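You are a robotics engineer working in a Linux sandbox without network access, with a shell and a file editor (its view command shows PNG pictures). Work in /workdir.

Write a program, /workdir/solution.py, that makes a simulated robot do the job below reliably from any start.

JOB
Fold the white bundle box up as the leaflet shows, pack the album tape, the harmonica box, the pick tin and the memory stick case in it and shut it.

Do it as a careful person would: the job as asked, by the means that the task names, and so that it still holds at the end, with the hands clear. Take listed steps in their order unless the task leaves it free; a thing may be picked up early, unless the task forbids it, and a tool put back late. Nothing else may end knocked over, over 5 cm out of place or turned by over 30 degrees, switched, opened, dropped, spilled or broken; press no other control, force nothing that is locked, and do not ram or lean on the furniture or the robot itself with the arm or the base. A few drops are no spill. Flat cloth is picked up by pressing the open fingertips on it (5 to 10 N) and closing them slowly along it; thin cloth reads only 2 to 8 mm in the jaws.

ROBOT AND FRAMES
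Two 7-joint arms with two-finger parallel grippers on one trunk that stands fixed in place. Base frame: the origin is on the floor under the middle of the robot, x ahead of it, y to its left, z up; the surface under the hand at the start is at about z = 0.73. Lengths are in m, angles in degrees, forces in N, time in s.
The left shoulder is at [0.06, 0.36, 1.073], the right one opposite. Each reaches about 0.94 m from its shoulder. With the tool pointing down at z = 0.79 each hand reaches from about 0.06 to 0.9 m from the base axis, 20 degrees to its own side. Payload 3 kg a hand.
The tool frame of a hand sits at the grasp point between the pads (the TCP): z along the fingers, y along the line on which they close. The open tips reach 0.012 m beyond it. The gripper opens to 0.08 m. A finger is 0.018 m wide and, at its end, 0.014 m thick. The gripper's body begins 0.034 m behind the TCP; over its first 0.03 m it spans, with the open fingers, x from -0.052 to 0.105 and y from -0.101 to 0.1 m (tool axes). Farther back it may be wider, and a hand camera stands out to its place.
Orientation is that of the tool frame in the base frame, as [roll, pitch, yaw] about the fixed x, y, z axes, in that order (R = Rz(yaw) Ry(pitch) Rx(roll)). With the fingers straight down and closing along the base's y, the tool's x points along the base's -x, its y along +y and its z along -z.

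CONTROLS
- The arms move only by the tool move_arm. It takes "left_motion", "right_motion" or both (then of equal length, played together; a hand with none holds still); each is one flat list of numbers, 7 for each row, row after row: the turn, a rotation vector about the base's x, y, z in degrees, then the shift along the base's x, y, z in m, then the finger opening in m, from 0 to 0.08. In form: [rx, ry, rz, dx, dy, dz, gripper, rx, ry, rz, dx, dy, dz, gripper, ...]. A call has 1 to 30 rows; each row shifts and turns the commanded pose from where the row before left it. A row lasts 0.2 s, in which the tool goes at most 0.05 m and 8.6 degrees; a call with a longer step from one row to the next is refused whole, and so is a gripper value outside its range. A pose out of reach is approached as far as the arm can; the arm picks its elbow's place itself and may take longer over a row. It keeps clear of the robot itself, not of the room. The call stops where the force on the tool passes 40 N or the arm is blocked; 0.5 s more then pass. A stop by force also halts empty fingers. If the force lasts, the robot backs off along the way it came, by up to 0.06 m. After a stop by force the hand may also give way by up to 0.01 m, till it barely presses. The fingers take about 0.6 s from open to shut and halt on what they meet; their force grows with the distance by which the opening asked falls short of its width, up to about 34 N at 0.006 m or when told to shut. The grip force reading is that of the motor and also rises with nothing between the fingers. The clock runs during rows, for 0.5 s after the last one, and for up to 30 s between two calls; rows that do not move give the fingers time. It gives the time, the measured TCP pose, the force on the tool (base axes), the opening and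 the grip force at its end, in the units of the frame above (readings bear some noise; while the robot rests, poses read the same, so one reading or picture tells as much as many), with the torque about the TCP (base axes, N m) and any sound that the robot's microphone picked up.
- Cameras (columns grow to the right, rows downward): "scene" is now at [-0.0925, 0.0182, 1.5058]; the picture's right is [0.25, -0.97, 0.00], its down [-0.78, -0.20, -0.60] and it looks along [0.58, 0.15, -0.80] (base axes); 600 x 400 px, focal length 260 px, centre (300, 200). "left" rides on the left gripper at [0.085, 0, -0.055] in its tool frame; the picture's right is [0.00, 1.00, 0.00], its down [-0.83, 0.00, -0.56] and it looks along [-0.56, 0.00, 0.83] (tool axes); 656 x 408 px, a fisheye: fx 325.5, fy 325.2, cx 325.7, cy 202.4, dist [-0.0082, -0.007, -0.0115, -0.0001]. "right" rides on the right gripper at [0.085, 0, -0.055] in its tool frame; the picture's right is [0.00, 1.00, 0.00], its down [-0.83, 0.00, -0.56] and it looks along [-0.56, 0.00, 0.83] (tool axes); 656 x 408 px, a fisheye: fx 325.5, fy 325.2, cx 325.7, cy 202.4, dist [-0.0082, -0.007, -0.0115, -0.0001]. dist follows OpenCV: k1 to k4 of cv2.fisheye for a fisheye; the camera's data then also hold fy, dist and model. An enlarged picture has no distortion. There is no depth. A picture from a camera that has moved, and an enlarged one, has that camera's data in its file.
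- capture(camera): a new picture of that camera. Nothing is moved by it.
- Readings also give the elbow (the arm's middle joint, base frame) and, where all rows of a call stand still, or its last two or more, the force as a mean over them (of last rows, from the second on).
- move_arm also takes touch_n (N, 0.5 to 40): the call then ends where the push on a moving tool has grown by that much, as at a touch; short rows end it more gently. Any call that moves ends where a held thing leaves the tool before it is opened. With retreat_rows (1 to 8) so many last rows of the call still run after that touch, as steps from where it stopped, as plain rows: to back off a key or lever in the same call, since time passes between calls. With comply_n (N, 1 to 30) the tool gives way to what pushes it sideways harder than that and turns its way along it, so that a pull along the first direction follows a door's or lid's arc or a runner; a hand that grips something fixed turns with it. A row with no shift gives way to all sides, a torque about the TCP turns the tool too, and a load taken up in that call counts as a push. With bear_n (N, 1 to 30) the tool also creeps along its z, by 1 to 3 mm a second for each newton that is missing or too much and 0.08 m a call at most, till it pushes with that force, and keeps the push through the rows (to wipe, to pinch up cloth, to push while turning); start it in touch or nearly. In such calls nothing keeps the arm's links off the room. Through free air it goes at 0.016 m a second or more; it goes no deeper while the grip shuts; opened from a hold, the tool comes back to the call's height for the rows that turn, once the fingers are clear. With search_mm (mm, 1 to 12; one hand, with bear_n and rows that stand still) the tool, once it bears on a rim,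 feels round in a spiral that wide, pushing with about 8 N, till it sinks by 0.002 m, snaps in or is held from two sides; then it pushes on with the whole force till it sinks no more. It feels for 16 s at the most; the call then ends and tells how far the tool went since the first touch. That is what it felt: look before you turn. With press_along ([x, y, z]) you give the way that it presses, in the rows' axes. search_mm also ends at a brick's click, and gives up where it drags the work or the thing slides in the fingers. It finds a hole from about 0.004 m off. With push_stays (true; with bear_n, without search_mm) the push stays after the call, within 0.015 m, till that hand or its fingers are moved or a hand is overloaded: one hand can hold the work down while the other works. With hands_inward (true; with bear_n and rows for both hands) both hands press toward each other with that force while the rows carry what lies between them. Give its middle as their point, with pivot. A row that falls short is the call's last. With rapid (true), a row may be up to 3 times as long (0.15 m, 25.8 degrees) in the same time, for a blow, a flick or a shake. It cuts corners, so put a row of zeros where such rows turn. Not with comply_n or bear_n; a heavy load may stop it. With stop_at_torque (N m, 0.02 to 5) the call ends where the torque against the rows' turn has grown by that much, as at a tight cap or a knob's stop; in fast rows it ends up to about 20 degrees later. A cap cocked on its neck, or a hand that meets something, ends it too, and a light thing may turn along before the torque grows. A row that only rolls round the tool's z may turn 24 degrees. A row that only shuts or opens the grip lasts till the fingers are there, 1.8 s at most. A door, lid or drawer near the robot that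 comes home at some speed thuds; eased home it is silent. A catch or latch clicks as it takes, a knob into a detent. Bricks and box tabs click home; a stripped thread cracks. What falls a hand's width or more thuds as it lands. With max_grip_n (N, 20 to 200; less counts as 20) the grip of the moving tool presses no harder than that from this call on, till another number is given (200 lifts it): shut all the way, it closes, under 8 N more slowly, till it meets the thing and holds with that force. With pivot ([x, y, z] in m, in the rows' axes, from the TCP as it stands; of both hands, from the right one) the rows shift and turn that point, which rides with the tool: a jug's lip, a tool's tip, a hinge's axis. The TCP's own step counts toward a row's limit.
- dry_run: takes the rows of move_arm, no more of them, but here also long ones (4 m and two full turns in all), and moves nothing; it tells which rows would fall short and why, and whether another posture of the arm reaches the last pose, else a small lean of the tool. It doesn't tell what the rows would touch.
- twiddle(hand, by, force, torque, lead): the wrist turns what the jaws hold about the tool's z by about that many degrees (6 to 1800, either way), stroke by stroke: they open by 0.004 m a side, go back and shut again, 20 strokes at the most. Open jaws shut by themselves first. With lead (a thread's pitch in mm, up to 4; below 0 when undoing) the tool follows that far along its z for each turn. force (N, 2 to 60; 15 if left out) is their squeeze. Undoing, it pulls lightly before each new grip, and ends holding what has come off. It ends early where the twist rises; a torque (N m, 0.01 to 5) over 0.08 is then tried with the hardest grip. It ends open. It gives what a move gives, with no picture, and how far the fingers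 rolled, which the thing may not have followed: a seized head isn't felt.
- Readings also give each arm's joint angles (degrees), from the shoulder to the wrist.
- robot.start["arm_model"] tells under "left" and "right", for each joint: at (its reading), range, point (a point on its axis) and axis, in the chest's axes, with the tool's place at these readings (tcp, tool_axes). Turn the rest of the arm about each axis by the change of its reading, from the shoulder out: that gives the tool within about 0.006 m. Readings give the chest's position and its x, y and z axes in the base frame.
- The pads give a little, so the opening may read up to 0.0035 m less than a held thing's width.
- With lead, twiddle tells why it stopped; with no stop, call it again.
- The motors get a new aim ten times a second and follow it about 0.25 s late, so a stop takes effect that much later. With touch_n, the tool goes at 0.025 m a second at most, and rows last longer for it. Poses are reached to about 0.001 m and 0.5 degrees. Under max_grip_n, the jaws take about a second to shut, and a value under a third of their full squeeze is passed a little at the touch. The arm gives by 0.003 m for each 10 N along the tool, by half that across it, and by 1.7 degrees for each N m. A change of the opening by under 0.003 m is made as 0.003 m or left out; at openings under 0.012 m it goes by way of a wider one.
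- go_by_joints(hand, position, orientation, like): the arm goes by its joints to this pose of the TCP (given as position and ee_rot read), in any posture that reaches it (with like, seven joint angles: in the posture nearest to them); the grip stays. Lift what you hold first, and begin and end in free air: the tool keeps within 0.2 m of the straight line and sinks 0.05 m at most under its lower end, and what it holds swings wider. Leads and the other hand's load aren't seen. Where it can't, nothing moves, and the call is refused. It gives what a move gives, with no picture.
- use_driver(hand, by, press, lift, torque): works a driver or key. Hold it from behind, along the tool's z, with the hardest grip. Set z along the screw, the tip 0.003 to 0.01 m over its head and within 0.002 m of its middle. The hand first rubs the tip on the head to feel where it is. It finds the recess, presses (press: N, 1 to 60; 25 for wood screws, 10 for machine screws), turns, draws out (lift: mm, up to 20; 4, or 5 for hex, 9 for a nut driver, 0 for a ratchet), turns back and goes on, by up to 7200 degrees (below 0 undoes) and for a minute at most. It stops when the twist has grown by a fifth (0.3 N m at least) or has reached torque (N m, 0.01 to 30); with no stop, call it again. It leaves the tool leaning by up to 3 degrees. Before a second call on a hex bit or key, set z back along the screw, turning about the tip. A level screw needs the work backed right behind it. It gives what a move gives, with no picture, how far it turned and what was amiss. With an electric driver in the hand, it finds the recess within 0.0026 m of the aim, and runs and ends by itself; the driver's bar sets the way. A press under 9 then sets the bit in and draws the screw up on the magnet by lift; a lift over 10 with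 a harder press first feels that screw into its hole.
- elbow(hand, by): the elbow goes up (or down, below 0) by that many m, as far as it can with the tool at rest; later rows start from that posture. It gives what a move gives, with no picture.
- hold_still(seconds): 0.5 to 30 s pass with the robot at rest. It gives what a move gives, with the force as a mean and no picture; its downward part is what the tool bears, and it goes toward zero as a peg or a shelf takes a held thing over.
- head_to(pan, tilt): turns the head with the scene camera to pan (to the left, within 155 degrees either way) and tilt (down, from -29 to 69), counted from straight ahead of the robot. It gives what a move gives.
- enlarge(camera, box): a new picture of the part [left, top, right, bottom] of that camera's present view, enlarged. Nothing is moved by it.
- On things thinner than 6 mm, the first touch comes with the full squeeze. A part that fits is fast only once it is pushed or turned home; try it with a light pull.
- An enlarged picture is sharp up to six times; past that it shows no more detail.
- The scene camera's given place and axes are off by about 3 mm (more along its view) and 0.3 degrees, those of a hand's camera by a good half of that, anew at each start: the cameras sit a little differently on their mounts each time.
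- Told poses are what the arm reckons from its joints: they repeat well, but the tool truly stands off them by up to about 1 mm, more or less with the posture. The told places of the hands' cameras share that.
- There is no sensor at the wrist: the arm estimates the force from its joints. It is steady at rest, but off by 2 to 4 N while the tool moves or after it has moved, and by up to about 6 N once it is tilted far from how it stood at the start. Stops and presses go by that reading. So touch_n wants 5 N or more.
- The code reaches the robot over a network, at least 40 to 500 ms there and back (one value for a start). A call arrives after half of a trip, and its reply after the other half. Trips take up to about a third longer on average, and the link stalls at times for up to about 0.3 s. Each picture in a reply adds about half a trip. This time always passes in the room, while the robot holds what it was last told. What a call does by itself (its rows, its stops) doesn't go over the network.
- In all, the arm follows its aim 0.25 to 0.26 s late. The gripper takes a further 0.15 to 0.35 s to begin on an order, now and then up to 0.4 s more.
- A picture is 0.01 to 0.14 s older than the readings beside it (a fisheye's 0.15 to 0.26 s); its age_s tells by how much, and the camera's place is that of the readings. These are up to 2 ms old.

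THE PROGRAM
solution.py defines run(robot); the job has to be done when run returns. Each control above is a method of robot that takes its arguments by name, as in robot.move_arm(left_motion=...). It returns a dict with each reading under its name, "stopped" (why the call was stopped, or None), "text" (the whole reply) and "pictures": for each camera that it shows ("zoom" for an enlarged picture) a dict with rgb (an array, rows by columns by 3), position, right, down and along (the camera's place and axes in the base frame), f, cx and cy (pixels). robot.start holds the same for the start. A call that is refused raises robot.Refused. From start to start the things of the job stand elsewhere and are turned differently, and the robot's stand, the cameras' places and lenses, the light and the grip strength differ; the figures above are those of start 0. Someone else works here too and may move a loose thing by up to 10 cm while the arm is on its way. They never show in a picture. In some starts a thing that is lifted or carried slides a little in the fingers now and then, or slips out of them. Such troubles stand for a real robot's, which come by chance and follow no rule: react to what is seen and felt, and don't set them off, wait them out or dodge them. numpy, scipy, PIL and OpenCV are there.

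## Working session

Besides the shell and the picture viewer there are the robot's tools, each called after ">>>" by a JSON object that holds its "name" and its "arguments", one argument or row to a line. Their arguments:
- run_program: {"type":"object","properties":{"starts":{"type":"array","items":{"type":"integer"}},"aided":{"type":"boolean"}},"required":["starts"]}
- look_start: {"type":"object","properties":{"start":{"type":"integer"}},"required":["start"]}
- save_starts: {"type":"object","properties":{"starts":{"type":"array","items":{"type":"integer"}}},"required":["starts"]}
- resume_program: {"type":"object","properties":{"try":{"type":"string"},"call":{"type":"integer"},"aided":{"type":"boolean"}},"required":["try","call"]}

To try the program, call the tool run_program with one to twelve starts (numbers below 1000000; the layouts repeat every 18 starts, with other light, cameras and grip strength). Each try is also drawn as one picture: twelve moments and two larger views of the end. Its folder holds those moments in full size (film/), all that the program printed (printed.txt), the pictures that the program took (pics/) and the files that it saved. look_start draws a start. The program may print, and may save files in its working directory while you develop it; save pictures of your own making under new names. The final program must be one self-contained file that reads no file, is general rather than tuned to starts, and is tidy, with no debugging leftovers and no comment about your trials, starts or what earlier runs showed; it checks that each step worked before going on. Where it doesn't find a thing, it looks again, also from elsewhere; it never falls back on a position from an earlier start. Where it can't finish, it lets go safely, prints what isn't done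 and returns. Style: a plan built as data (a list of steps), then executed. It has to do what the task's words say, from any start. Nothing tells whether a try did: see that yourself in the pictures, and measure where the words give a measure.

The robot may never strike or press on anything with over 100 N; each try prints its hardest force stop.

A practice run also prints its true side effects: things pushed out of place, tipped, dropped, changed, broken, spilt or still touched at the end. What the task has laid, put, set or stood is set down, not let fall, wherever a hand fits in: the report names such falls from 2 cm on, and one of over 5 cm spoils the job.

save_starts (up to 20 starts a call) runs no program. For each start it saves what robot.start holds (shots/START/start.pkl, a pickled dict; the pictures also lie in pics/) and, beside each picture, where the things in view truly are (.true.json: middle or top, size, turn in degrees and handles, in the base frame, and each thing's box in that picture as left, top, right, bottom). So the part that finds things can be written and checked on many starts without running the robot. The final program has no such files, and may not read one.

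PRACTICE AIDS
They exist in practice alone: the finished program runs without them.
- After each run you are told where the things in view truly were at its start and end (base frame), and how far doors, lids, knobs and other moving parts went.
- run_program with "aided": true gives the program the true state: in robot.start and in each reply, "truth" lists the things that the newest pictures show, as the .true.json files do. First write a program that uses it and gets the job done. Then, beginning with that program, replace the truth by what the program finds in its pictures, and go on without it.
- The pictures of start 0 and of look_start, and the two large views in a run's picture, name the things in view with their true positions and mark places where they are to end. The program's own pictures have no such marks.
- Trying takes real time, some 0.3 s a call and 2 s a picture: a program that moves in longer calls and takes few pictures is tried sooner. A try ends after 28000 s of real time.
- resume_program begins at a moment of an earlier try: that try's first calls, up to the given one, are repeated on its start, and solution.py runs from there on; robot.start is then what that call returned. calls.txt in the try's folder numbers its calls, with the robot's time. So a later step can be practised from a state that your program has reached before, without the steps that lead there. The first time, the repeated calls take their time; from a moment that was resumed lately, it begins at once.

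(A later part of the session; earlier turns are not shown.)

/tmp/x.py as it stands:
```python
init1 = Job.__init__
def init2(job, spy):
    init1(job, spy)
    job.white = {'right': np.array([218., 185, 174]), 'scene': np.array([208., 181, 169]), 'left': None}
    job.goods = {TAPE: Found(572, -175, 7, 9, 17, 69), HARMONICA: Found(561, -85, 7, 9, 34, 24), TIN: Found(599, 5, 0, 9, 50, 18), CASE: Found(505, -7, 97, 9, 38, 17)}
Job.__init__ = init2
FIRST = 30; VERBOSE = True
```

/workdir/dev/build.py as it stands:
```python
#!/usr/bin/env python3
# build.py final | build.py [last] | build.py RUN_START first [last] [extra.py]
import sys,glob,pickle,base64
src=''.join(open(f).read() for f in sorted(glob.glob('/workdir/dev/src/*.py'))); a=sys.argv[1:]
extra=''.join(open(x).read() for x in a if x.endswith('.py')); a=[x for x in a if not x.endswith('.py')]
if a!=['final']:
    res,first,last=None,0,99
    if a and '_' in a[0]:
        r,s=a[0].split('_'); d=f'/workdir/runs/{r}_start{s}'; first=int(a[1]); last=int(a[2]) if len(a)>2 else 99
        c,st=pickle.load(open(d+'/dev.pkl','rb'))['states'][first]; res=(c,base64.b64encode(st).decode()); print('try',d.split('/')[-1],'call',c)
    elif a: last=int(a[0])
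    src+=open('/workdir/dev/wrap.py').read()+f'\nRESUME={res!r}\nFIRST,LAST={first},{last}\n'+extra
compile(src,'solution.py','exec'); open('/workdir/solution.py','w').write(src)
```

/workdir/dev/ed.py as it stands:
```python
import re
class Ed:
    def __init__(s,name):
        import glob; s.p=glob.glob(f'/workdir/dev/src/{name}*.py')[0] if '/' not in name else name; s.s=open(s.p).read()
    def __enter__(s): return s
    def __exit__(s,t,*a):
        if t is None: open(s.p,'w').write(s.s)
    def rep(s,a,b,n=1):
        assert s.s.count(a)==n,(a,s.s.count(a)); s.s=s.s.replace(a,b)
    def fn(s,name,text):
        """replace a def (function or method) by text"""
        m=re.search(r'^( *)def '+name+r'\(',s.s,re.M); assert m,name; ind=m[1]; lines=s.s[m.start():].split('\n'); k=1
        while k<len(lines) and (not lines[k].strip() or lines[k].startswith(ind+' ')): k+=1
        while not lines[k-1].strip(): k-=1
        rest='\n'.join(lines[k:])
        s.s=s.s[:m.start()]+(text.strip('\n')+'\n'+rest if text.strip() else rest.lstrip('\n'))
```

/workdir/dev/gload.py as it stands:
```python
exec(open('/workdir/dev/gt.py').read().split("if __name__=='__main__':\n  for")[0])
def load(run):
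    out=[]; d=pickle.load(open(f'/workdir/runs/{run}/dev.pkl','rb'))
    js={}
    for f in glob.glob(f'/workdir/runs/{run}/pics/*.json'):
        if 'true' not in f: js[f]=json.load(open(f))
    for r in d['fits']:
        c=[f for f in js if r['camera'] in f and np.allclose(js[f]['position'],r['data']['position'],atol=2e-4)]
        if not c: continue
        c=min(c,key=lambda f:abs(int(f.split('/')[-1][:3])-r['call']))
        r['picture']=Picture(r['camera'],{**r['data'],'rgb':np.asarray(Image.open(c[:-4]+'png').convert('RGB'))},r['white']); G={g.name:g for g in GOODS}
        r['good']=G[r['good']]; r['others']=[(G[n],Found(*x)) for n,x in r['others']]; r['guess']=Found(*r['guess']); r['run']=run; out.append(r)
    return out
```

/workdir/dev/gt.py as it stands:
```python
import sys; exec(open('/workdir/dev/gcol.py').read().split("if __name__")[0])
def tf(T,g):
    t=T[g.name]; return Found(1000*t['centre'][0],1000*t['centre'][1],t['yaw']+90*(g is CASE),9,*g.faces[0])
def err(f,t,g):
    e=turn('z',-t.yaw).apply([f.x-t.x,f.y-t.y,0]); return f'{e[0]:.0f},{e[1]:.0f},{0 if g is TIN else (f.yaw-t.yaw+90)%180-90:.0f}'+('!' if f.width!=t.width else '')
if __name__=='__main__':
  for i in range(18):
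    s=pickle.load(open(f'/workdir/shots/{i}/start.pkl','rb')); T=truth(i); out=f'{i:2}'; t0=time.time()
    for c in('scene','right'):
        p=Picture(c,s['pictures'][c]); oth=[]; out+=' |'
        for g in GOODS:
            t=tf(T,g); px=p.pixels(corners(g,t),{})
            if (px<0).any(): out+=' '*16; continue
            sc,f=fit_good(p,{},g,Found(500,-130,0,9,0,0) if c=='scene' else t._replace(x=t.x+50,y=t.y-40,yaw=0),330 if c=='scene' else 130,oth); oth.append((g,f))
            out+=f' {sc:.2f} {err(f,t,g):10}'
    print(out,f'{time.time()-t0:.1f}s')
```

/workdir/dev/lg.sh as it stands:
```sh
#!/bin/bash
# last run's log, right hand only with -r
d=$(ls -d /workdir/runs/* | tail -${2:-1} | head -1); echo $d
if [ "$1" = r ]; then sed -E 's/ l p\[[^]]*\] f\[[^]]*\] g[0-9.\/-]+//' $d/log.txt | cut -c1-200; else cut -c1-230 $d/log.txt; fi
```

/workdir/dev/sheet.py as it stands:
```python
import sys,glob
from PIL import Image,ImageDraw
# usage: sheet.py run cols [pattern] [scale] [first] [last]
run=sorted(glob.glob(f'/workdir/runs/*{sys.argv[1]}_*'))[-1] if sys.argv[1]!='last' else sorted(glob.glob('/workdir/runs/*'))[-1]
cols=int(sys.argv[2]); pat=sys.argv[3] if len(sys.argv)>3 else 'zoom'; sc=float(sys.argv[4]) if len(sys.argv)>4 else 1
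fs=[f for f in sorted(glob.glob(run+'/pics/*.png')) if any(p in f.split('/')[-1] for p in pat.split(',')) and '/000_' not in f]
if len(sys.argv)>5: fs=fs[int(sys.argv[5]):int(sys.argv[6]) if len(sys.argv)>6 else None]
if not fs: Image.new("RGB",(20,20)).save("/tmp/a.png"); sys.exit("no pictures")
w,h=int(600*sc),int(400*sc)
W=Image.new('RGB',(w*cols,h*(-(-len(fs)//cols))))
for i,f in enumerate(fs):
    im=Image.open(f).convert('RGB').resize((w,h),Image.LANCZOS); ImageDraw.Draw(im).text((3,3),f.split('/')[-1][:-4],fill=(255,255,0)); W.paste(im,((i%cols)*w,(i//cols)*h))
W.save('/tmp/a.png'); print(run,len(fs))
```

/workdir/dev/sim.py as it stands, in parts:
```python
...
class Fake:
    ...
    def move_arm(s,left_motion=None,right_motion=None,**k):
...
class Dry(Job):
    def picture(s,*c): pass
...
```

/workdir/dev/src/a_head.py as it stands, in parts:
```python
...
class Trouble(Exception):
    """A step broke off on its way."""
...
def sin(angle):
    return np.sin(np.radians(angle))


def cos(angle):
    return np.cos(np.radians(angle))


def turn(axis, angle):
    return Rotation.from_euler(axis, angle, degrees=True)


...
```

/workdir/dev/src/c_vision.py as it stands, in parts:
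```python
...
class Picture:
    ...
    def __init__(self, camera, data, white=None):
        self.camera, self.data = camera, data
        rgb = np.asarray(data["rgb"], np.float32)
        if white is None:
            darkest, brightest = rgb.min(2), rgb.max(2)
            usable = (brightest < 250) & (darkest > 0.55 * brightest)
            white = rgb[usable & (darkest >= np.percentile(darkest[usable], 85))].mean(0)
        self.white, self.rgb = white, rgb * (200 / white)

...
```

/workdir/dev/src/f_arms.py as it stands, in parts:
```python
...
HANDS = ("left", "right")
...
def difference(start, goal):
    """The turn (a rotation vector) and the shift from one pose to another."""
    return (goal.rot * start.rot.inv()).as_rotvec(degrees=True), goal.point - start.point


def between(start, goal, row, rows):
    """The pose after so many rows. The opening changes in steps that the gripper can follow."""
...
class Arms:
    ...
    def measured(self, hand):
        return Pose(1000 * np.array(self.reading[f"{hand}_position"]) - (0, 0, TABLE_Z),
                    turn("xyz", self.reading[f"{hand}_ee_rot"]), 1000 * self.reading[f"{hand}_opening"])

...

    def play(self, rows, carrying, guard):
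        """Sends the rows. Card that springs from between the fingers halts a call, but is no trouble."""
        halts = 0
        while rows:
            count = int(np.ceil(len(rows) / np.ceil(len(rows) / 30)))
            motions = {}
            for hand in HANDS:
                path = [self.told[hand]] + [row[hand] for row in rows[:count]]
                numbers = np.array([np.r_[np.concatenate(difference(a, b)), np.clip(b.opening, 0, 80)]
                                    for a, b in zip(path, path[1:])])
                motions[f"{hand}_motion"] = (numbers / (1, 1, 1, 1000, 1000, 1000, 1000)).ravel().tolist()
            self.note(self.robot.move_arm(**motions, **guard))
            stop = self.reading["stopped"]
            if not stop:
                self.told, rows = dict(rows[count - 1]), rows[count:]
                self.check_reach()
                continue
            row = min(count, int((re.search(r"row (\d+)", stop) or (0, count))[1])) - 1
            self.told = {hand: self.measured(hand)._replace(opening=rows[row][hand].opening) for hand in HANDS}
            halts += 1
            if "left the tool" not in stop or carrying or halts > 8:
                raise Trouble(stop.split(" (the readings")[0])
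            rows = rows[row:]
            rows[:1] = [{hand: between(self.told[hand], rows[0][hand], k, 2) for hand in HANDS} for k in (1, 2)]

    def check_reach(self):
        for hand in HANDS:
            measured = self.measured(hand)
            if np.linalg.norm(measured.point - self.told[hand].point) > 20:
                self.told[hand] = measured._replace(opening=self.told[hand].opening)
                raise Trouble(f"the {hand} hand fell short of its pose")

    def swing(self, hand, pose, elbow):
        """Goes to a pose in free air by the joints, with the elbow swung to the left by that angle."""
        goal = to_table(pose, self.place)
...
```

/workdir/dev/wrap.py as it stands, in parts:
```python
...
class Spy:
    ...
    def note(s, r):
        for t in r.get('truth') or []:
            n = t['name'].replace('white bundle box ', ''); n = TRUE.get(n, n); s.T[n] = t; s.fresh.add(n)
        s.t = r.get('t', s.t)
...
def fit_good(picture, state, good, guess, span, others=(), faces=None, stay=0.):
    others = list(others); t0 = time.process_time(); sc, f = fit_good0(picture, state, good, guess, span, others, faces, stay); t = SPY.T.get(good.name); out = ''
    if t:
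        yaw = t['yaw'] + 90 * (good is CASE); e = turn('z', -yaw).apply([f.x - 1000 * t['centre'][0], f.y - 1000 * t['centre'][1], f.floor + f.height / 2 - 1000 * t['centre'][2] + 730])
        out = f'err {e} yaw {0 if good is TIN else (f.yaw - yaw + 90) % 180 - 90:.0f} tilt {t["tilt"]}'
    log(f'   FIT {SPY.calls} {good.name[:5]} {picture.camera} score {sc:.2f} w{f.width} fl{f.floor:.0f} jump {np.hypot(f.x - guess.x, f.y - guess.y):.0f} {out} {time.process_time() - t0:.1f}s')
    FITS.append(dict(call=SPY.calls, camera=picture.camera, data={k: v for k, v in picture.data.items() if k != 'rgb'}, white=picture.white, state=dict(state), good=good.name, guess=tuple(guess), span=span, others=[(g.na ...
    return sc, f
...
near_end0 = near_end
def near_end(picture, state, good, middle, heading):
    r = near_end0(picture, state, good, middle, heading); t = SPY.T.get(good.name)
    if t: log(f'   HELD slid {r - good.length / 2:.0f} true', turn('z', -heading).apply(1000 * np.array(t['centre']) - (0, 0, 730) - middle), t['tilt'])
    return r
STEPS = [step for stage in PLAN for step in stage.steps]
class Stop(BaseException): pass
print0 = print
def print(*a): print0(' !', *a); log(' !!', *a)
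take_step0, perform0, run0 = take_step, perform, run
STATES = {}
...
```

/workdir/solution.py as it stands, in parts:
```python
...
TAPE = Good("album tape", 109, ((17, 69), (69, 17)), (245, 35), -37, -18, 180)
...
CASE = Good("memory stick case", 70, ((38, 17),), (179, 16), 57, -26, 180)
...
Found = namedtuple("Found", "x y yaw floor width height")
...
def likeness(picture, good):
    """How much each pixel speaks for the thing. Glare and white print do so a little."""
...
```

```bash
cd /workdir/dev; export OMP_NUM_THREADS=1; sed -i "s/np.array(\[218., 185, 174\])/np.float32([218, 185, 174])/; s/np.array(\[208., 181, 169\])/np.float32([208, 181, 169])/" /tmp/x.py; cat > /tmp/t.py <<'E'
exec(open('/workdir/dev/gload.py').read())
for s in (0,1,10,8):
  for r in load(f'098_start{s}'):
    g=r['good']; t=r['truth']; T=Found(1000*t['centre'][0],1000*t['centre'][1],t['yaw']+90*(g is CASE),9,*g.faces[0]); p=r['picture']
    if r['camera']!='right': continue
    if r['guess'].floor>50:
        m=np.array([*r['guess'][:2],71]); h=r['guess'].yaw+g.camera
        print(s,g.name,'held',near_end(p,r['state'],g,m,h)-g.length/2,turn('z',-h).apply([T.x-m[0],T.y-m[1],0]).round())
    elif np.hypot(T.x-r['guess'].x,T.y-r['guess'].y)<60:
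        o=[fit_good(p,r['state'],g,T._replace(x=T.x+dx,y=T.y+dy),130,r['others'],stay=.3) for dx,dy in((1,1),(20,0),(0,20))]
        print(s,g.name,round(1000*p.data['position'][2]-730),[f'{sc:.2f} {err(f,T,g)}' for sc,f in o])
E
python /tmp/t.py;  python build.py 097_8 27 99 /tmp/x.py
```

```text
0 album tape 235 ['1.59 0,0,-1', '1.27 0,0,-1', '1.29 0,0,-1']
0 album tape 165 ['1.46 1,-1,-1', '1.17 16,-1,0', '1.13 -1,-1,0']
0 album tape 165 ['1.28 0,-1,-1', '1.06 39,-0,1', '1.00 2,-1,-1']
0 album tape 166 ['1.25 0,-1,0', '0.92 0,-1,0', '0.95 0,-1,0']
0 album tape 166 ['1.24 0,-1,0', '0.74 2,18,-22', '0.94 -18,-0,-1']
0 album tape held -24.5 [-24.   2.   0.]
1 album tape 235 ['1.37 1,-1,-1', '1.07 2,-1,0', '1.07 2,-1,0']
1 album tape 165 ['1.40 1,-1,-1', '1.12 33,-1,0', '1.09 -18,-1,0']
1 album tape 165 ['1.25 1,-1,0', '0.97 34,-2,-2', '0.96 -18,-1,0']
1 album tape held -33.5 [-33.  -1.   0.]
10 album tape 236 ['1.65 0,0,-1', '1.34 1,-0,-1', '1.34 1,-0,-1']
10 album tape 166 ['1.71 -1,0,0', '1.42 2,0,0', '1.42 -1,0,0']
10 album tape held -1.5 [-3. -0.  0.]
8 album tape 235 ['1.69 0,1,0', '1.33 -18,1,1', '1.40 0,1,0']
8 album tape 166 ['1.54 0,0,0', '1.19 -18,0,0', '1.25 0,0,0']
8 album tape held -14.5 [-0. -1.  0.]
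8 harmonica box 199 ['2.18 0,1,0', '1.91 0,2,0', '1.91 0,2,0']
8 harmonica box 130 ['2.14 0,1,0', '1.84 0,1,0', '1.85 0,1,0']
8 pick tin 198 ['2.08 -1,1,0', '1.77 -1,0,0', '1.78 -1,0,0']
8 pick tin 129 ['1.92 1,-0,0', '1.62 1,-0,0', '1.62 1,-0,0']
8 pick tin 305 ['1.48 4,7,0', '1.48 4,7,0', '1.48 4,7,0']
8 pick tin 200 ['1.60 -1,1,0', '1.45 4,2,0', '1.45 4,2,0']
8 pick tin 142 ['1.49 0,1,0', '1.30 6,2,0', '1.31 5,2,0']
8 memory stick case 212 ['2.01 -2,1,0', '1.71 -1,1,0', '1.71 -1,1,0']
8 memory stick case 142 ['1.87 1,1,0', '1.60 3,1,0', '1.60 3,1,0']
8 memory stick case 212 ['2.01 -1,1,0', '1.71 -1,1,0', '1.71 -1,1,0']
8 memory stick case 142 ['1.89 -1,1,0', '1.59 -1,1,0', '1.59 -1,1,0']
8 memory stick case 212 ['2.01 -1,1,0', '1.71 -1,1,0', '1.72 -1,1,0']
8 memory stick case 142 ['1.88 0,1,1', '1.58 0,1,1', '1.58 0,1,1']
try 097_start8 call 231
```

```bash
cd /workdir/dev; export OMP_NUM_THREADS=1; sed -n '/== 7/,$p' ../runs/098_start8/log.txt | sed -E 's/ l p\[[^]]*\] f\[[^]]*\] g[0-9.\/-]+//' | cut -c1-150 | head -14; cat > /tmp/v.py <<'E'
exec(open('/workdir/dev/gload.py').read())
R=load('098_start8'); R=[r for r in R if r['guess'].floor>50]+[r for r in R if r['good'] is CASE and r['camera']=='right'][:1]
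W=Image.new('RGB',(4*400,500))
for k,r in enumerate(R[:4]):
    p=r['picture']; im=Image.fromarray(np.clip(p.rgb*1.2,0,255).astype(np.uint8)).resize((400,250)); W.paste(im,(k*400,0))
    W.paste(Image.fromarray((likeness(p,r['good'])*255).astype(np.uint8)).resize((400,250)),(k*400,250))
W.save('/tmp/a.png')
E
python /tmp/v.py
```

```text
== 7 memory stick case (call 122)
   123 move t181.9 r p[ -16.4 -309.1  157. ] f[-0.4 -1.   0. ] g68.1/0 
   FIT 124 memor right score 1.71 w38 fl9 jump 3 err [-0.9  1.1  0.5] yaw 0 tilt 0 0.2s
   125 move t183.7 r p[ -13.4 -310.4   87.5] f[-0.6 -2.2 -0.8] g68.1/0 
   FIT 126 memor right score 1.60 w38 fl9 jump 4 err [3.1 0.6 0.5] yaw 0 tilt 0 0.2s
   127 move t185.6 r p[ -13.6 -315.5   81.9] f[ 0.1 -2.6 -1. ] g63.9/0 
   128 move t187.9 r p[ -13.6 -315.6   41.9] f[ 0.7 -2.4 -0.5] g63.9/0 
   129 move t190.1 r p[ -13.4 -315.5   41.6] f[-0.6 -2.  -1.6] g29.9/0 
   TROUBLE the memory stick case is not between the fingers
   130 move t191.6 r p[ -14.9 -317.5  162.3] f[ 0.3 -2.5 -0.9] g70.4/0 
   131 move t192.9 r p[ -13.3 -314.9  157.3] f[ 1.2 -3.1 -0.1] g67.4/0 
   FIT 132 memor right score 1.71 w38 fl9 jump 4 err [-0.9  1.1  0.5] yaw 0 tilt 0 0.4s
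   133 move t194.9 r p[ -13.9 -311.1   87. ] f[ 1.3 -0.4 -1. ] g67.4/0 
   FIT 134 memor right score 1.59 w38 fl9 jump 0 err [-0.9  1.1  0.5] yaw 0 tilt 0 0.3s
```

View /tmp/a.png

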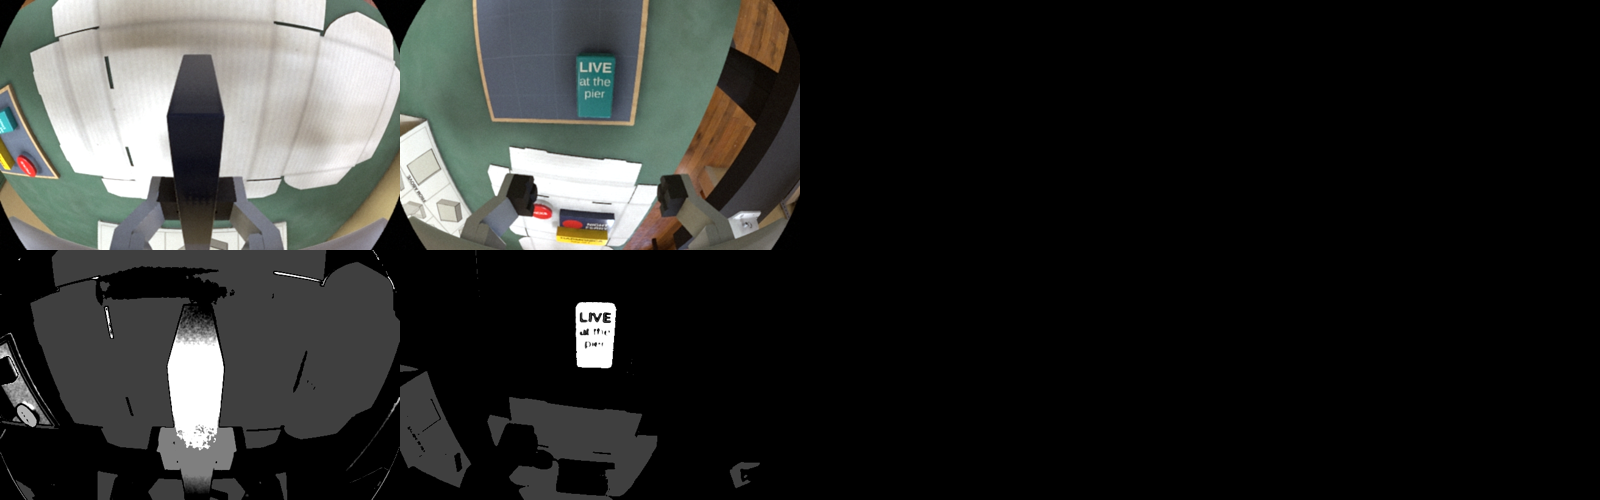

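```bash
cd /workdir/runs; grep -h -i "reach" */calls.txt | cut -c1-400 | tail -3; grep -h -o "out of reach.*" */printed.txt */log.txt 2>/dev/null | awk '{print length, $0}' | sort -n | tail -4 | cut -c1-600; grep -n -B1 -A3 "out of reach" 098_start8/log.txt | sed -E 's/ l p\[[^]]*\] f\[[^]]*\] g[0-9.\/-]+//' | cut -c1-200 | tail -22
```

```text
119 out of reach, approached as far as the arm can: row 6 (row 6: the arm would meet the other arm; short by 0.016 m and 0.
129 out of reach, approached as far as the arm can: row 3 (row 3: the arm would meet the other arm; short by 0.009 m and 8.0 degrees)
130 out of reach, approached as far as the arm can: row 1 (row 1: the arm would meet the robot's body; short by 0.0 m and 0.0 degrees)
132 out of reach, approached as far as the arm can: row 5 (row 5: the arm would meet the robot's body; short by 0.026 m and 0.0 degrees)
63:   63 move t93.3 r p[ 306.8 -913.6  150.7] f[ 0.4 -0.6  0.2] g66.0/0 right hand out of reach, approached as far as the arm can: row 1 (row 1: the arm is stretched; short by 0.028 m and 2.0 degrees)
64-   TROUBLE the right hand fell short of its pose
65-   64 move t95.6 r p[ 306.9 -913.8  149.6] f[ 0.3 -0.6 -0.3] g69.9/0 
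66-== 5 harmonica box (call 64)
--
74-   72 move t109.4 r p[  43.5 -389.2   95.6] f[ 0.5 -1.1 -2.8] g33.6/23 
75:   73 move t113.9 r p[-30.4  21.1  95.4] f[-0.1 -1.  -2.6] g33.6/22 right hand out of reach, approached as far as the arm can: row 18 (row 18: the arm is stretched; short by 0.011 m and 0.0 degrees
76-   TROUBLE the right hand fell short of its pose
77-   74 move t115.4 r p[-31.  21. 150.] f[-0.  -0.9 -1.2] g69.5/0 
78-   75 move t118.8 r p[  41.9 -390.1  143.7] f[-0. -2. -1.] g63.5/0 
--
118-   112 move t165.3 r p[  80.5 -299.9   90.8] f[ 1.6 -1.9 -1.2] g48.3/22 
119:   113 move t168.3 r p[ 55.9 -42.   90.7] f[ 0.8 -1.8 -1.1] g48.3/23 right hand out of reach, approached as far as the arm can: row 11 (row 11: the arm is stretched; short by 0.014 m and 0.0 degre
120-   TROUBLE the right hand fell short of its pose
121-   114 move t169.8 r p[ 56.4 -42.5 150.8] f[ 0.9 -1.7 -0.3] g70.4/0 
122-   115 move t172.1 r p[  80.7 -300.   145.2] f[-1.4 -2.  -1.2] g80.0/0 
--
128-   FIT 120 pick  right score 1.62 w50 fl3 jump 3 err [-0.8  1.2  0. ] yaw 0 tilt 0 0.0s
129:   121 move t178.5 r p[ 56.4 -44.4  87.1] f[ 0.1 -1.5  0.3] g80.0/0 right hand out of reach, approached as far as the arm can: row 3 (row 3: the arm is stretched; short by 0.012 m and 0.0 degrees)
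130-   FIT 122 pick  right score 1.58 w50 fl3 jump 0 err [-0.8  1.2  0. ] yaw 0 tilt 0 0.0s
131-== 7 memory stick case (call 122)
132-   123 move t181.9 r p[ -16.4 -309.1  157. ] f[-0.4 -1.   0. ] g68.1/0 
```

```bash
cd /workdir/dev; export OMP_NUM_THREADS=1; python - <<'E'
from ed import Ed
with Ed('f_') as e:
    e.fn('play','''
    def play(self, rows, carrying, guard):
        """Sends the rows. Card that springs from between the fingers, or a near miss, halts them only for a moment."""
        halts = 0
        while rows:
            count = int(np.ceil(len(rows) / np.ceil(len(rows) / 30)))
            self.send(rows[:count], guard)
            short = re.search(r"out of reach.*", self.reading["text"])
            stop = self.reading["stopped"] or short and short[0]
            if not stop:
                self.told, rows = dict(rows[count - 1]), rows[count:]
                continue
            row = min(count, int((re.search(r"row (\\d+)", stop) or (0, count))[1])) - 1
            self.told = {hand: self.measured(hand)._replace(opening=rows[row][hand].opening) for hand in HANDS}
            halts += 1
            if self.reading["stopped"]:
                harmless, rows = "left the tool" in stop and not carrying, rows[row:]
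            else:
                harmless = all(np.linalg.norm(self.told[hand].point - rows[row][hand].point) < 20 for hand in HANDS)
                rows = rows[row + 1:]
            if not harmless or halts > 8:
                raise Trouble(stop.split(" (the readings")[0])
            rows[:1] = [{hand: between(self.told[hand], goal[hand], k, 3) for hand in HANDS}
                        for goal in rows[:1] for k in (1, 2, 3)]

    def send(self, rows, guard):
        motions = {}
        for hand in HANDS:
            path = [self.told[hand]] + [row[hand] for row in rows]
            numbers = np.array([np.r_[np.concatenate(difference(a, b)), np.clip(b.opening, 0, 80)]
                                for a, b in zip(path, path[1:])])
            motions[f"{hand}_motion"] = (numbers / (1, 1, 1, 1000, 1000, 1000, 1000)).ravel().tolist()
        self.note(self.robot.move_arm(**motions, **guard))
''')
    e.fn('check_reach','')
with Ed('e_') as e:
    e.fn('near_end','''
def near_end(picture, state, good, middle, heading):
    """How far a thing held over the box reaches from the middle of its underside, along the heading."""
    reach = np.arange(5.0, 86.0)
    pixels = picture.pixels(middle + np.outer(reach, (cos(heading), sin(heading), 0)), state)
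    evidence = picture.rgb.max(2) < 100 if good is TAPE else likeness(picture, good)
    seen = cv2.remap(evidence.astype(np.float32), pixels[None].astype(np.float32), None, cv2.INTER_LINEAR)
    return reach[np.cumsum(seen[0] - 0.4).argmax()]
''')
with Ed('c_') as e:
    e.rep("rgb * (200 / white)","rgb * np.float32(200 / white)")
s=open('wrap.py').read(); s=s.replace("l[:130]","l[:260]"); open('wrap.py','w').write(s)
E
python /tmp/t.py | grep held; python sim.py all;  python build.py 097_8 27 99 /tmp/x.py
```

```text
0 album tape held -24.5 [-24.   2.   0.]
1 album tape held -32.5 [-33.  -1.   0.]
10 album tape held -1.5 [-3. -0.  0.]
8 album tape held -1.5 [-0. -1.  0.]
L0 [522. 256. 592. 177. 510. 141.] 16:gap=10box/body
L1 [434. 200. 504. 111. 510.  85.] 16:gap=10box/body
L2 [486.  84. 556.   2. 510. -31.] 16:gap=10box/body
L3 [450. 176. 520.  91. 510.  61.] 16:gap=10box/body
L4 [402. 280. 472. 183. 497. 165.] 2:base=36body | 3:base=36body | 4:base=39body | 5:base=36body | 6:base=32body | 7:base=34cam | 8:base=35cam | 16:gap=10box/body | 23:sh=20base/cam base=20cam | 24:gap=20wrist/l7 sh=12base/cam base=12cam | 25:sh=13base/cam base=13cam | 27:wall=7l7 | 28:wall=9l7
L5 [470. 116. 540.  33. 510.   1.] 11:wall=11elbow | 16:gap=10box/body
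L6 [482. 196. 552. 114. 510.  81.] 16:gap=10box/body
L7 [410. 252. 480. 156. 505. 137.] 16:gap=10box/body | 23:base=34body | 24:base=33cam | 25:base=34cam
L8 [518. 304. 588. 225. 510. 189.] 4:gap=19fore/l7 | 5:gap=14fore/l7 | 16:gap=10box/body
L9 [514. 248. 584. 168. 510. 133.] 16:gap=10box/body
L10 [550. 248. 620. 169. 529. 133.] 4:gap=20fore/l7 | 5:gap=17fore/l7 | 16:gap=10box/body
L11 [522. 160. 592.  81. 510.  45.] 16:gap=10box/body
L12 [526. 256. 596. 177. 529. 141.] 16:gap=10box/body
L13 [462. 116. 532.  32. 510.   1.] 16:gap=10box/body
L14 [498. 140. 568.  59. 510.  25.] 16:gap=10box/body
L15 [462. 264. 532. 180. 510. 149.] 16:gap=10box/body
L16 [482. 148. 552.  66. 510.  33.] 16:gap=10box/body
L17 [538. 220. 608. 141. 529. 105.] 16:gap=10box/body
try 097_start8 call 231
```

>>> {"name": "resume_program", "arguments": {
  "try": "097_start8",
  "call": 231,
  "aided": true
}}

```text
start 8: the program ran to its end; ended at 641 s after 145 calls; force stops 3, the hardest at 54 N; side effects: bundle flap is still touched; picture: runs/101_start8/film.png
truly, at the start (base frame, m): white bundle box middle [0.561, 0.267, 0.731], turned -2.0 degrees; album tape middle [0.572, -0.175, 0.773], turned -173.0 degrees; white bundle box inside top [0.562, 0.269, 0.733], turned -2.0 degrees; harmonica box middle [0.561, -0.085, 0.751], turned -173.0 degrees; pick tin middle [0.599, 0.005, 0.748], turned -173.0 degrees; memory stick case middle [0.505, -0.007, 0.747], turned -173.0 degrees; bundle goods board middle [0.56, -0.08, 0.742], turned -173.0 degrees; white bundle box front wall middle [0.558, 0.155, 0.731], turned to -0.0 degrees (shut 90.0, open 0.0); white bundle box wall top middle [0.557, 0.126, 0.731], turned to -0.0 degrees (shut 90.0, open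 0.0); white bundle box left side middle [0.429, 0.271, 0.731], turned to 0.0 degrees (shut 90.0, open 0.0); white bundle box back wall middle [0.565, 0.379, 0.731], turned to -0.0 degrees (shut 90.0, open 0.0); white bundle box right side middle [0.694, 0.263, 0.731], turned to 0.0 degrees (shut 90.0, open 0.0); white bundle box inner wall middle [0.556, 0.097, 0.731], turned to -0.0 degrees (shut 90.0, open 0.0); white bundle box left front ear middle [0.426, 0.158, 0.731], turned to -0.0 degrees (shut 90.0, open 0.0); white bundle box right front ear middle [0.69, 0.15, 0.731], turned to -0.0 degrees (shut 90.0, open 0.0); white bundle box left back ear middle [0.433, 0.383, 0.731], turned to 0.0 degrees (shut 90.0, open 0.0)
truly, at the end (base frame, m): white bundle box middle [0.516, 0.177, 0.731], turned 3.0 degrees; album tape middle [0.509, 0.157, 0.741], turned -177.0 degrees; white bundle box inside top [0.516, 0.178, 0.733], turned 3.0 degrees; harmonica box middle [0.474, 0.232, 0.745], turned -177.0 degrees; pick tin middle [0.554, 0.229, 0.742], turned -166.0 degrees; memory stick case middle [0.585, 0.155, 0.752], turned 93.0 degrees; white bundle box lid flap middle [0.513, 0.226, 0.946], turned to 13.6 degrees (shut 90.0, open 0.0); white bundle box lid middle [0.511, 0.264, 0.852], turned to 51.8 degrees (shut 90.0, open 0.0); white bundle box left lid wing middle [0.41, 0.238, 0.848], turned to 87.9 degrees (shut 90.0, open 0.0); white bundle box right lid wing middle [0.611, 0.25, 0.848], turned to 98.4 degrees (shut 90.0, open 0.0); white bundle box back wall middle [0.51, 0.277, 0.753], turned to 57.4 degrees (shut 90.0, open 0.0); white bundle box wall top middle [0.521, 0.093, 0.783], turned to 85.0 degrees (shut 90.0, open 0.0); white bundle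 box left side middle [0.41, 0.171, 0.757], turned to 90.6 degrees (shut 90.0, open 0.0); white bundle box left back ear middle [0.434, 0.256, 0.757], turned to 88.0 degrees (shut 90.0, open 0.0); white bundle box right back ear middle [0.589, 0.265, 0.756], turned to 88.6 degrees (shut 90.0, open 0.0); white bundle box inner wall middle [0.521, 0.097, 0.758], turned to 94.2 degrees (shut 90.0, open 0.0)
truly, parts that move: white bundle box front wall turns from 90 (shut) to 0 (open) degrees: -0 at the start, -0 to 90.5 on the way, 89.5 at the end; white bundle box wall top turns from 90 (shut) to 0 (open) degrees: -0 at the start, -0 to 85.4 on the way, 85 at the end; white bundle box left side turns from 90 (shut) to 0 (open) degrees: 0 at the start, 0 to 90.6 on the way, 90.6 at the end; white bundle box back wall turns from 90 (shut) to 0 (open) degrees: -0 at the start, -0 to 90.5 on the way, 57.4 at the end; white bundle box right side turns from 90 (shut) to 0 (open) degrees: 0 at the start, 0 to 91.5 on the way, 91.5 at the end; white bundle box inner wall turns from 90 (shut) to 0 (open) degrees: -0 at the start, -0 to 94.2 on the way, 94.2 at the end; white bundle box left front ear turns from 90 (shut) to 0 (open) degrees: -0 at the start, -0 to 90.1 on the way, 89.6 at the end; white bundle box right front ear turns from 90 (shut) to 0 (open) degrees: -0 at the start, -0 to 89.6 on the way, 89.6 at the end
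30 436 
31 464 
32 484 
33 506 
34 529 err 1.0 1.8 yaw 5.4/5 back=91~2/90 lid=65~3/65 flap=56~4/56
35 545 err 1.4 0.6 yaw 5.3/5 back=64~1/64 lid=111~1/56 flap=88~15/12 FIXED lid,flap
34 TROUBLE at call 335
 ! shut the lid: stopped in row 7 (left hand): the force on the tool passed its limit at 54 N
34 TROUBLE at call 353
 ! shut the lid: stopped in row 7 (left hand): the force on the tool passed its limit at 48 N
34 TROUBLE at call 371
 ! shut the lid: stopped in row 7 (left hand): the force on the tool passed its limit at 48 N
 ! Not done: shut the lid
END ns=91 fs=92 nfe=90 ffe=90 nbe=88 fbe=89 front=90 top=85 inner=94 back=57 lid=52 nw=88 fw=98 flap=14
```

```bash
cd /workdir/dev; export OMP_NUM_THREADS=1; ./lg.sh r | sed -n '/== 30/,/== 34/p' | grep -v "move t.*[0-9] $" | cut -c1-200; ./lg.sh x | sed -n '/== 34/,/TROUBLE\|Traceback/p' | head -32; python sheet.py last 4 right,scene,left 0.75 -28 -12
```

```text
== 30 pack the album tape (call 231)
   FIT 233 album right score 1.35 w17 fl9 jump 0 err [0.  0.  0.5] yaw 0 tilt 90 0.5s
   FIT 235 album right score 1.48 w17 fl9 jump 1 err [ 1.  -0.1  0.5] yaw 0 tilt 90 0.6s
   HELD slid 30 true [-2.3 -0.3 35.7] 90
   FIT 248 album right score 1.06 w69 fl3 jump 13 err [0.9 0.5 0.5] yaw 0 tilt 0 0.5s
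== 31 pack the harmonica box (call 248)
   FIT 250 harmo right score 1.91 w34 fl9 jump 1 err [-0.9  1.1  0. ] yaw 0 tilt 0 0.6s
   FIT 252 harmo right score 1.81 w34 fl9 jump 42 err [-0.9  1.1  0. ] yaw 0 tilt 0 0.4s
   FIT 255 harmo right score 1.89 w34 fl9 jump 0 err [-0.9  1.1  0. ] yaw 0 tilt 0 0.4s
   FIT 257 harmo right score 2.17 w34 fl9 jump 0 err [-0.9  1.1  0. ] yaw 0 tilt 0 0.5s
   HELD slid -1 true [-0.1 -1.4 12.9] 0
   FIT 267 harmo right score 1.66 w34 fl3 jump 1 err [-0.5  1.4  0. ] yaw 0 tilt 0 0.3s
== 32 pack the pick tin (call 267)
   FIT 269 pick  right score 1.77 w50 fl9 jump 2 err [-1.   0.1  0. ] yaw 0 tilt 0 0.0s
   FIT 271 pick  right score 1.82 w50 fl9 jump 2 err [1.1 0.9 0. ] yaw 0 tilt 0 0.0s
   HELD slid -12 true [-1.3 -0.6  8.7] 0
   278 move t481.5 r p[38.1 48.  44.2] f[ 1.7 -1.4 -0.7] g48.3/23 stopped in row 12 (right hand): the force on the tool changed by as much as was asked; the commanded pose now lies on the row's line, 
   FIT 281 pick  right score 1.08 w50 fl3 jump 8 err [ -8.    0.6 -11. ] yaw 0 tilt 31 0.0s
== 33 pack the memory stick case (call 281)
   FIT 283 memor right score 1.73 w38 fl9 jump 1 err [-0.9  1.1  0.5] yaw 0 tilt 0 0.2s
   FIT 285 memor right score 1.90 w38 fl9 jump 0 err [-0.9  1.1  0.5] yaw 0 tilt 0 0.2s
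   HELD slid -1 true [ 0.5 -0.3  6.7] 0
   292 move t502.8 r p[ 57.  -25.3  41.2] f[ 2.2 -3.2  0.3] g37.3/22 stopped in row 12 (right hand): the force on the tool changed by as much as was asked; the commanded pose now lies on the row's lin
   FIT 295 memor right score 1.17 w38 fl3 jump 11 err [ -5.1   0.5 -12.5] yaw 0 tilt 21 0.2s
== 34 swing the lid over the box (call 295)
== 34 swing the lid over the box (call 295)
   296 move t509.2 l p[ -0.5 346.6 184.5] f[ 1.2 -1.8  0.7] g80.0/0 r p[-107.6  -50.   128.9] f[-0.7 -0.4 -1. ] g30.4/0 
   LOOK n154 d0.3 0s 299 err 0.1 3.8 yaw 4.8/5 (nbe 89/85)
   300 move t511.5 l p[ -1.7 343.4 184.7] f[ 2.5 -1.3  1.1] g80.0/0 r p[-108.3  -50.9   38.8] f[-0.  -1.2 -2.1] g30.4/0 
   301 move t513.6 l p[ -1.5 343.5 184.5] f[ 2.2 -1.2  0.3] g80.0/0 r p[-107.7  -51.    39. ] f[-0.6 -0.5 -0.4] g2.8/23 
   302 move t515.0 l p[ -0.4 338.   63.5] f[1.5 0.1 0.3] g80.0/0 r p[-107.2  -50.7   39. ] f[-1.5 -3.2  6. ] g2.8/23 
   303 move t520.1 l p[ -0.3  90.9 174.5] f[1.6 0.5 0.3] g79.8/0 r p[-106.8  -50.6   38.8] f[-0.4 -1.   5.6] g2.8/23 
   304 move t522.3 l p[  0.3  70.2 111.7] f[1.5 0.3 2.3] g80.0/0 r p[-106.7  -50.5   38.7] f[-1.6 -2.1  7.8] g2.8/23 
   305 move t523.4 l p[  0.2  70.5 112. ] f[1.9 1.6 1.9] g80.0/0 r p[-107.9  -50.6   40.7] f[ 0.1 -2.1 -1. ] g19.8/0 
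   306 move t526.5 l p[  0.3  70.3 111.7] f[1.5 1.6 0.6] g79.8/0 r p[  -1.7 -183.7   86.8] f[ 0.5 -0.9  0.3] g60.0/0 
   307 move t529.0 l p[ 0.5 62.8 71. ] f[1.4 0.5 2. ] g79.8/0 r p[  -1.3 -184.1   86.8] f[ 1.  -1.3  0.3] g60.0/0 
   LOOK n91 d1.7 1s 309 err 1.0 1.8 yaw 5.4/5 back=91~2/90 lid=65~3/65 flap=56~4/56
== 35 tuck the flap in and press the lid home (call 309)
   310 move t531.9 l p[ 0.5 68.5 71.2] f[ 0.7 -0.8  2.4] g80.0/0 r p[  -1.2 -133.4   78.7] f[ 0.6 -0.2  0.2] g60.0/0 
   311 move t535.6 l p[ 0.9 71.  73.4] f[0.3 4.2 6.7] g79.8/0 r p[ -0.1 -87.3  66.6] f[ -1.1 -10.7   4.2] g59.8/0 
   312 move t537.8 l p[ 0.9 70.8 78.3] f[-5.7 17.3 31.2] g78.9/0 r p[ -0.  -88.4  66.5] f[ -0.8 -13.    3.4] g59.8/0 
   313 move t539.4 l p[ 0.9 65.4 67. ] f[0.9 2.1 6.2] g79.8/0 r p[  -1.5 -119.2   68.6] f[-0.6 -0.3 -0.4] g59.8/0 
   314 move t542.9 l p[ 1.6 62.3 66.9] f[-4.4 11.7 27.7] g78.2/0 r p[  -0.6 -123.4   69.6] f[ -1.7 -12.1  -0.4] g59.8/0 
   315 move t545.3 l p[ -0.   90.6 179.2] f[ 2.1 -0.2 -0.5] g80.0/0 r p[  -1.4 -183.9  156.1] f[-0.5 -1.7 -0.9] g60.0/0 
   LOOK n171 d0.6 2s 318 err 1.4 0.6 yaw 5.3/5 back=64~1/64 lid=111~1/56 flap=88~15/12
   319 move t550.0 l p[ -1.5  91.8 179.2] f[ 2.2 -0.6 -0.6] g80.0/0 r p[  -3.9 -202.6  200.6] f[ 0.1 -0.7 -0.9] g69.9/0 
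   320 go_b t552.5 l p[ 69.7 250.1 250.3] f[ 1.9 -0.5  0.3] g80.0/0 r p[  -3.7 -202.5  200.6] f[ 0.6 -1.7  0.5] g69.9/0 
   321 move t553.8 l p[ 70.4 250.1 249.4] f[ 1.9 -0.5  0.5] g60.0/0 r p[  -3.8 -202.5  200.6] f[-0.3 -1.5 -0.1] g69.9/0 
   322 go_b t557.2 l p[ 70.3 250.  249.7] f[ 1.  -1.3  1.3] g60.0/0 r p[ -29.8 -129.6  209.7] f[ 1.3 -1.  -1.4] g69.9/0 
   323 move t558.5 l p[ 70.3 249.9 249.7] f[ 0.9 -1.5  1.5] g60.0/0 r p[ -29.8 -129.8  209.9] f[ 1.1 -0.4 -1.8] g60.0/0 
   LOOK n241 d0.3 0s 326 err 0.5 -1.5 yaw 5.2/5 back=49~0/? lid=47~1/47
== 34 swing the lid over the box (call 326)
   327 move t562.7 l p[  0.4 213.9 290.6] f[ 2.1 -2.   0.4] g80.0/0 r p[-105.7  -49.8  129.8] f[ 0.8  0.  -1.3] g29.9/0 
   LOOK n183 d0.3 0s 330 err 0.2 -2.0 yaw 5.2/5
   331 move t565.0 l p[  0.6 214.5 290.8] f[ 2.6 -1.5  0.2] g80.0/0 r p[-106.   -49.9   39.9] f[ 2.3  0.3 -0.9] g29.9/0 
   332 move t566.7 l p[  0.7 214.5 290.7] f[ 2.6 -1.3  0. ] g80.0/0 r p[-106.3  -50.2   39.7] f[ 1.  -0.6 -0.7] g2.8/23 
   333 move t568.2 l p[  0.5 206.2 170.4] f[ 2.8 -0.5  0.6] g80.0/0 r p[-106.3  -50.2   39.7] f[-3.5 -2.8 10.2] g2.8/23 
/workdir/runs/101_start8 16
```

View /tmp/a.png

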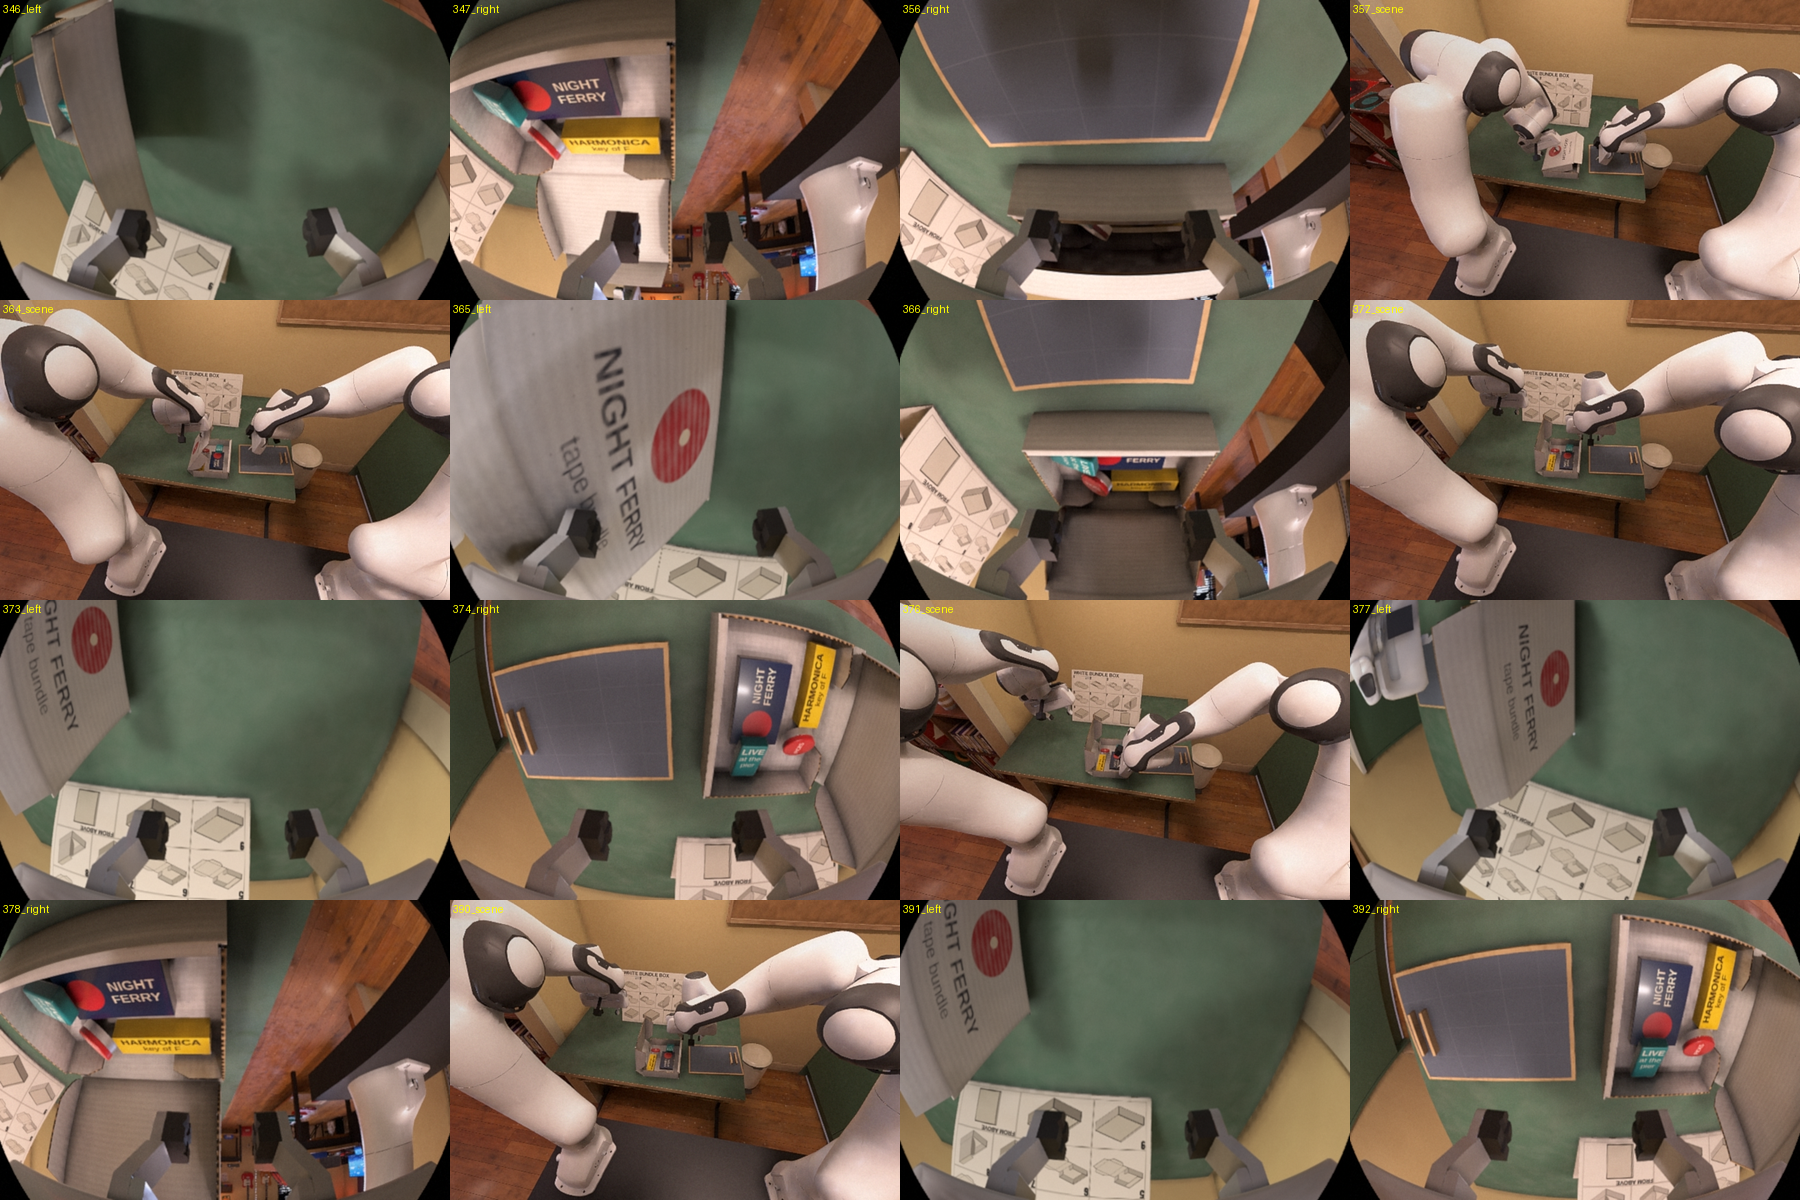

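```bash
cd /workdir/dev; export OMP_NUM_THREADS=1; python sheet.py last 4 right 0.72 -43 -27; cat /tmp/peek.py
```

```text
/workdir/runs/101_start8 2
def peek(self, names, cams=('left','right')):
    spy=self.robot; spy.fresh=set()
    for c in cams: spy.capture(camera=c)
    b=spy.T['white bundle box']; e=turn('z',-self.arms.place.yaw).apply([1000*b['centre'][0]-self.arms.place.x,1000*b['centre'][1]-self.arms.place.y,1000*b['centre'][2]-730])
    log('   PEEK',e,b['yaw'],b['tilt'],{short(n):(round(spy.T[n]['now']) if n in spy.fresh else None) for n in names})
```

View /tmp/a.png

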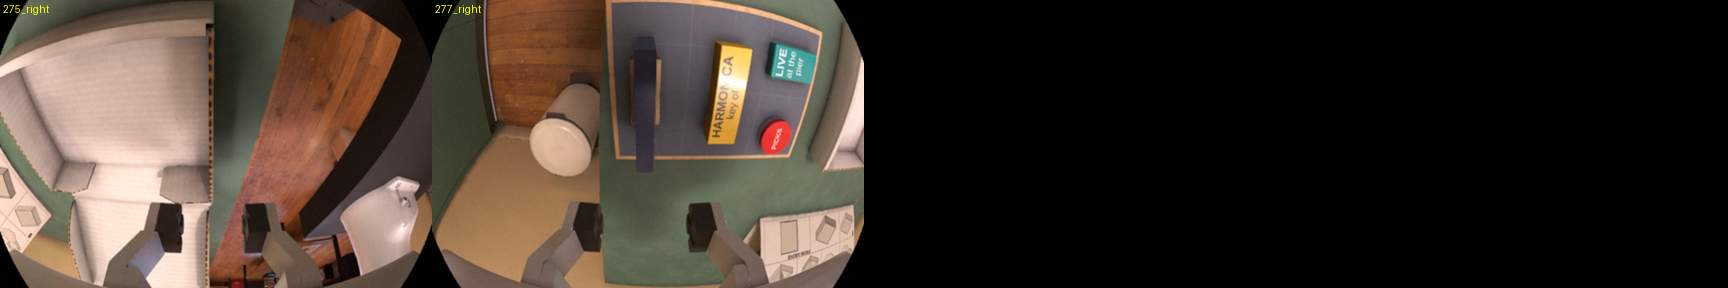

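```bash
cd /workdir/dev; export OMP_NUM_THREADS=1; python sheet.py last 4 right 0.72 -26 -10
```

```text
/workdir/runs/101_start8 16
```

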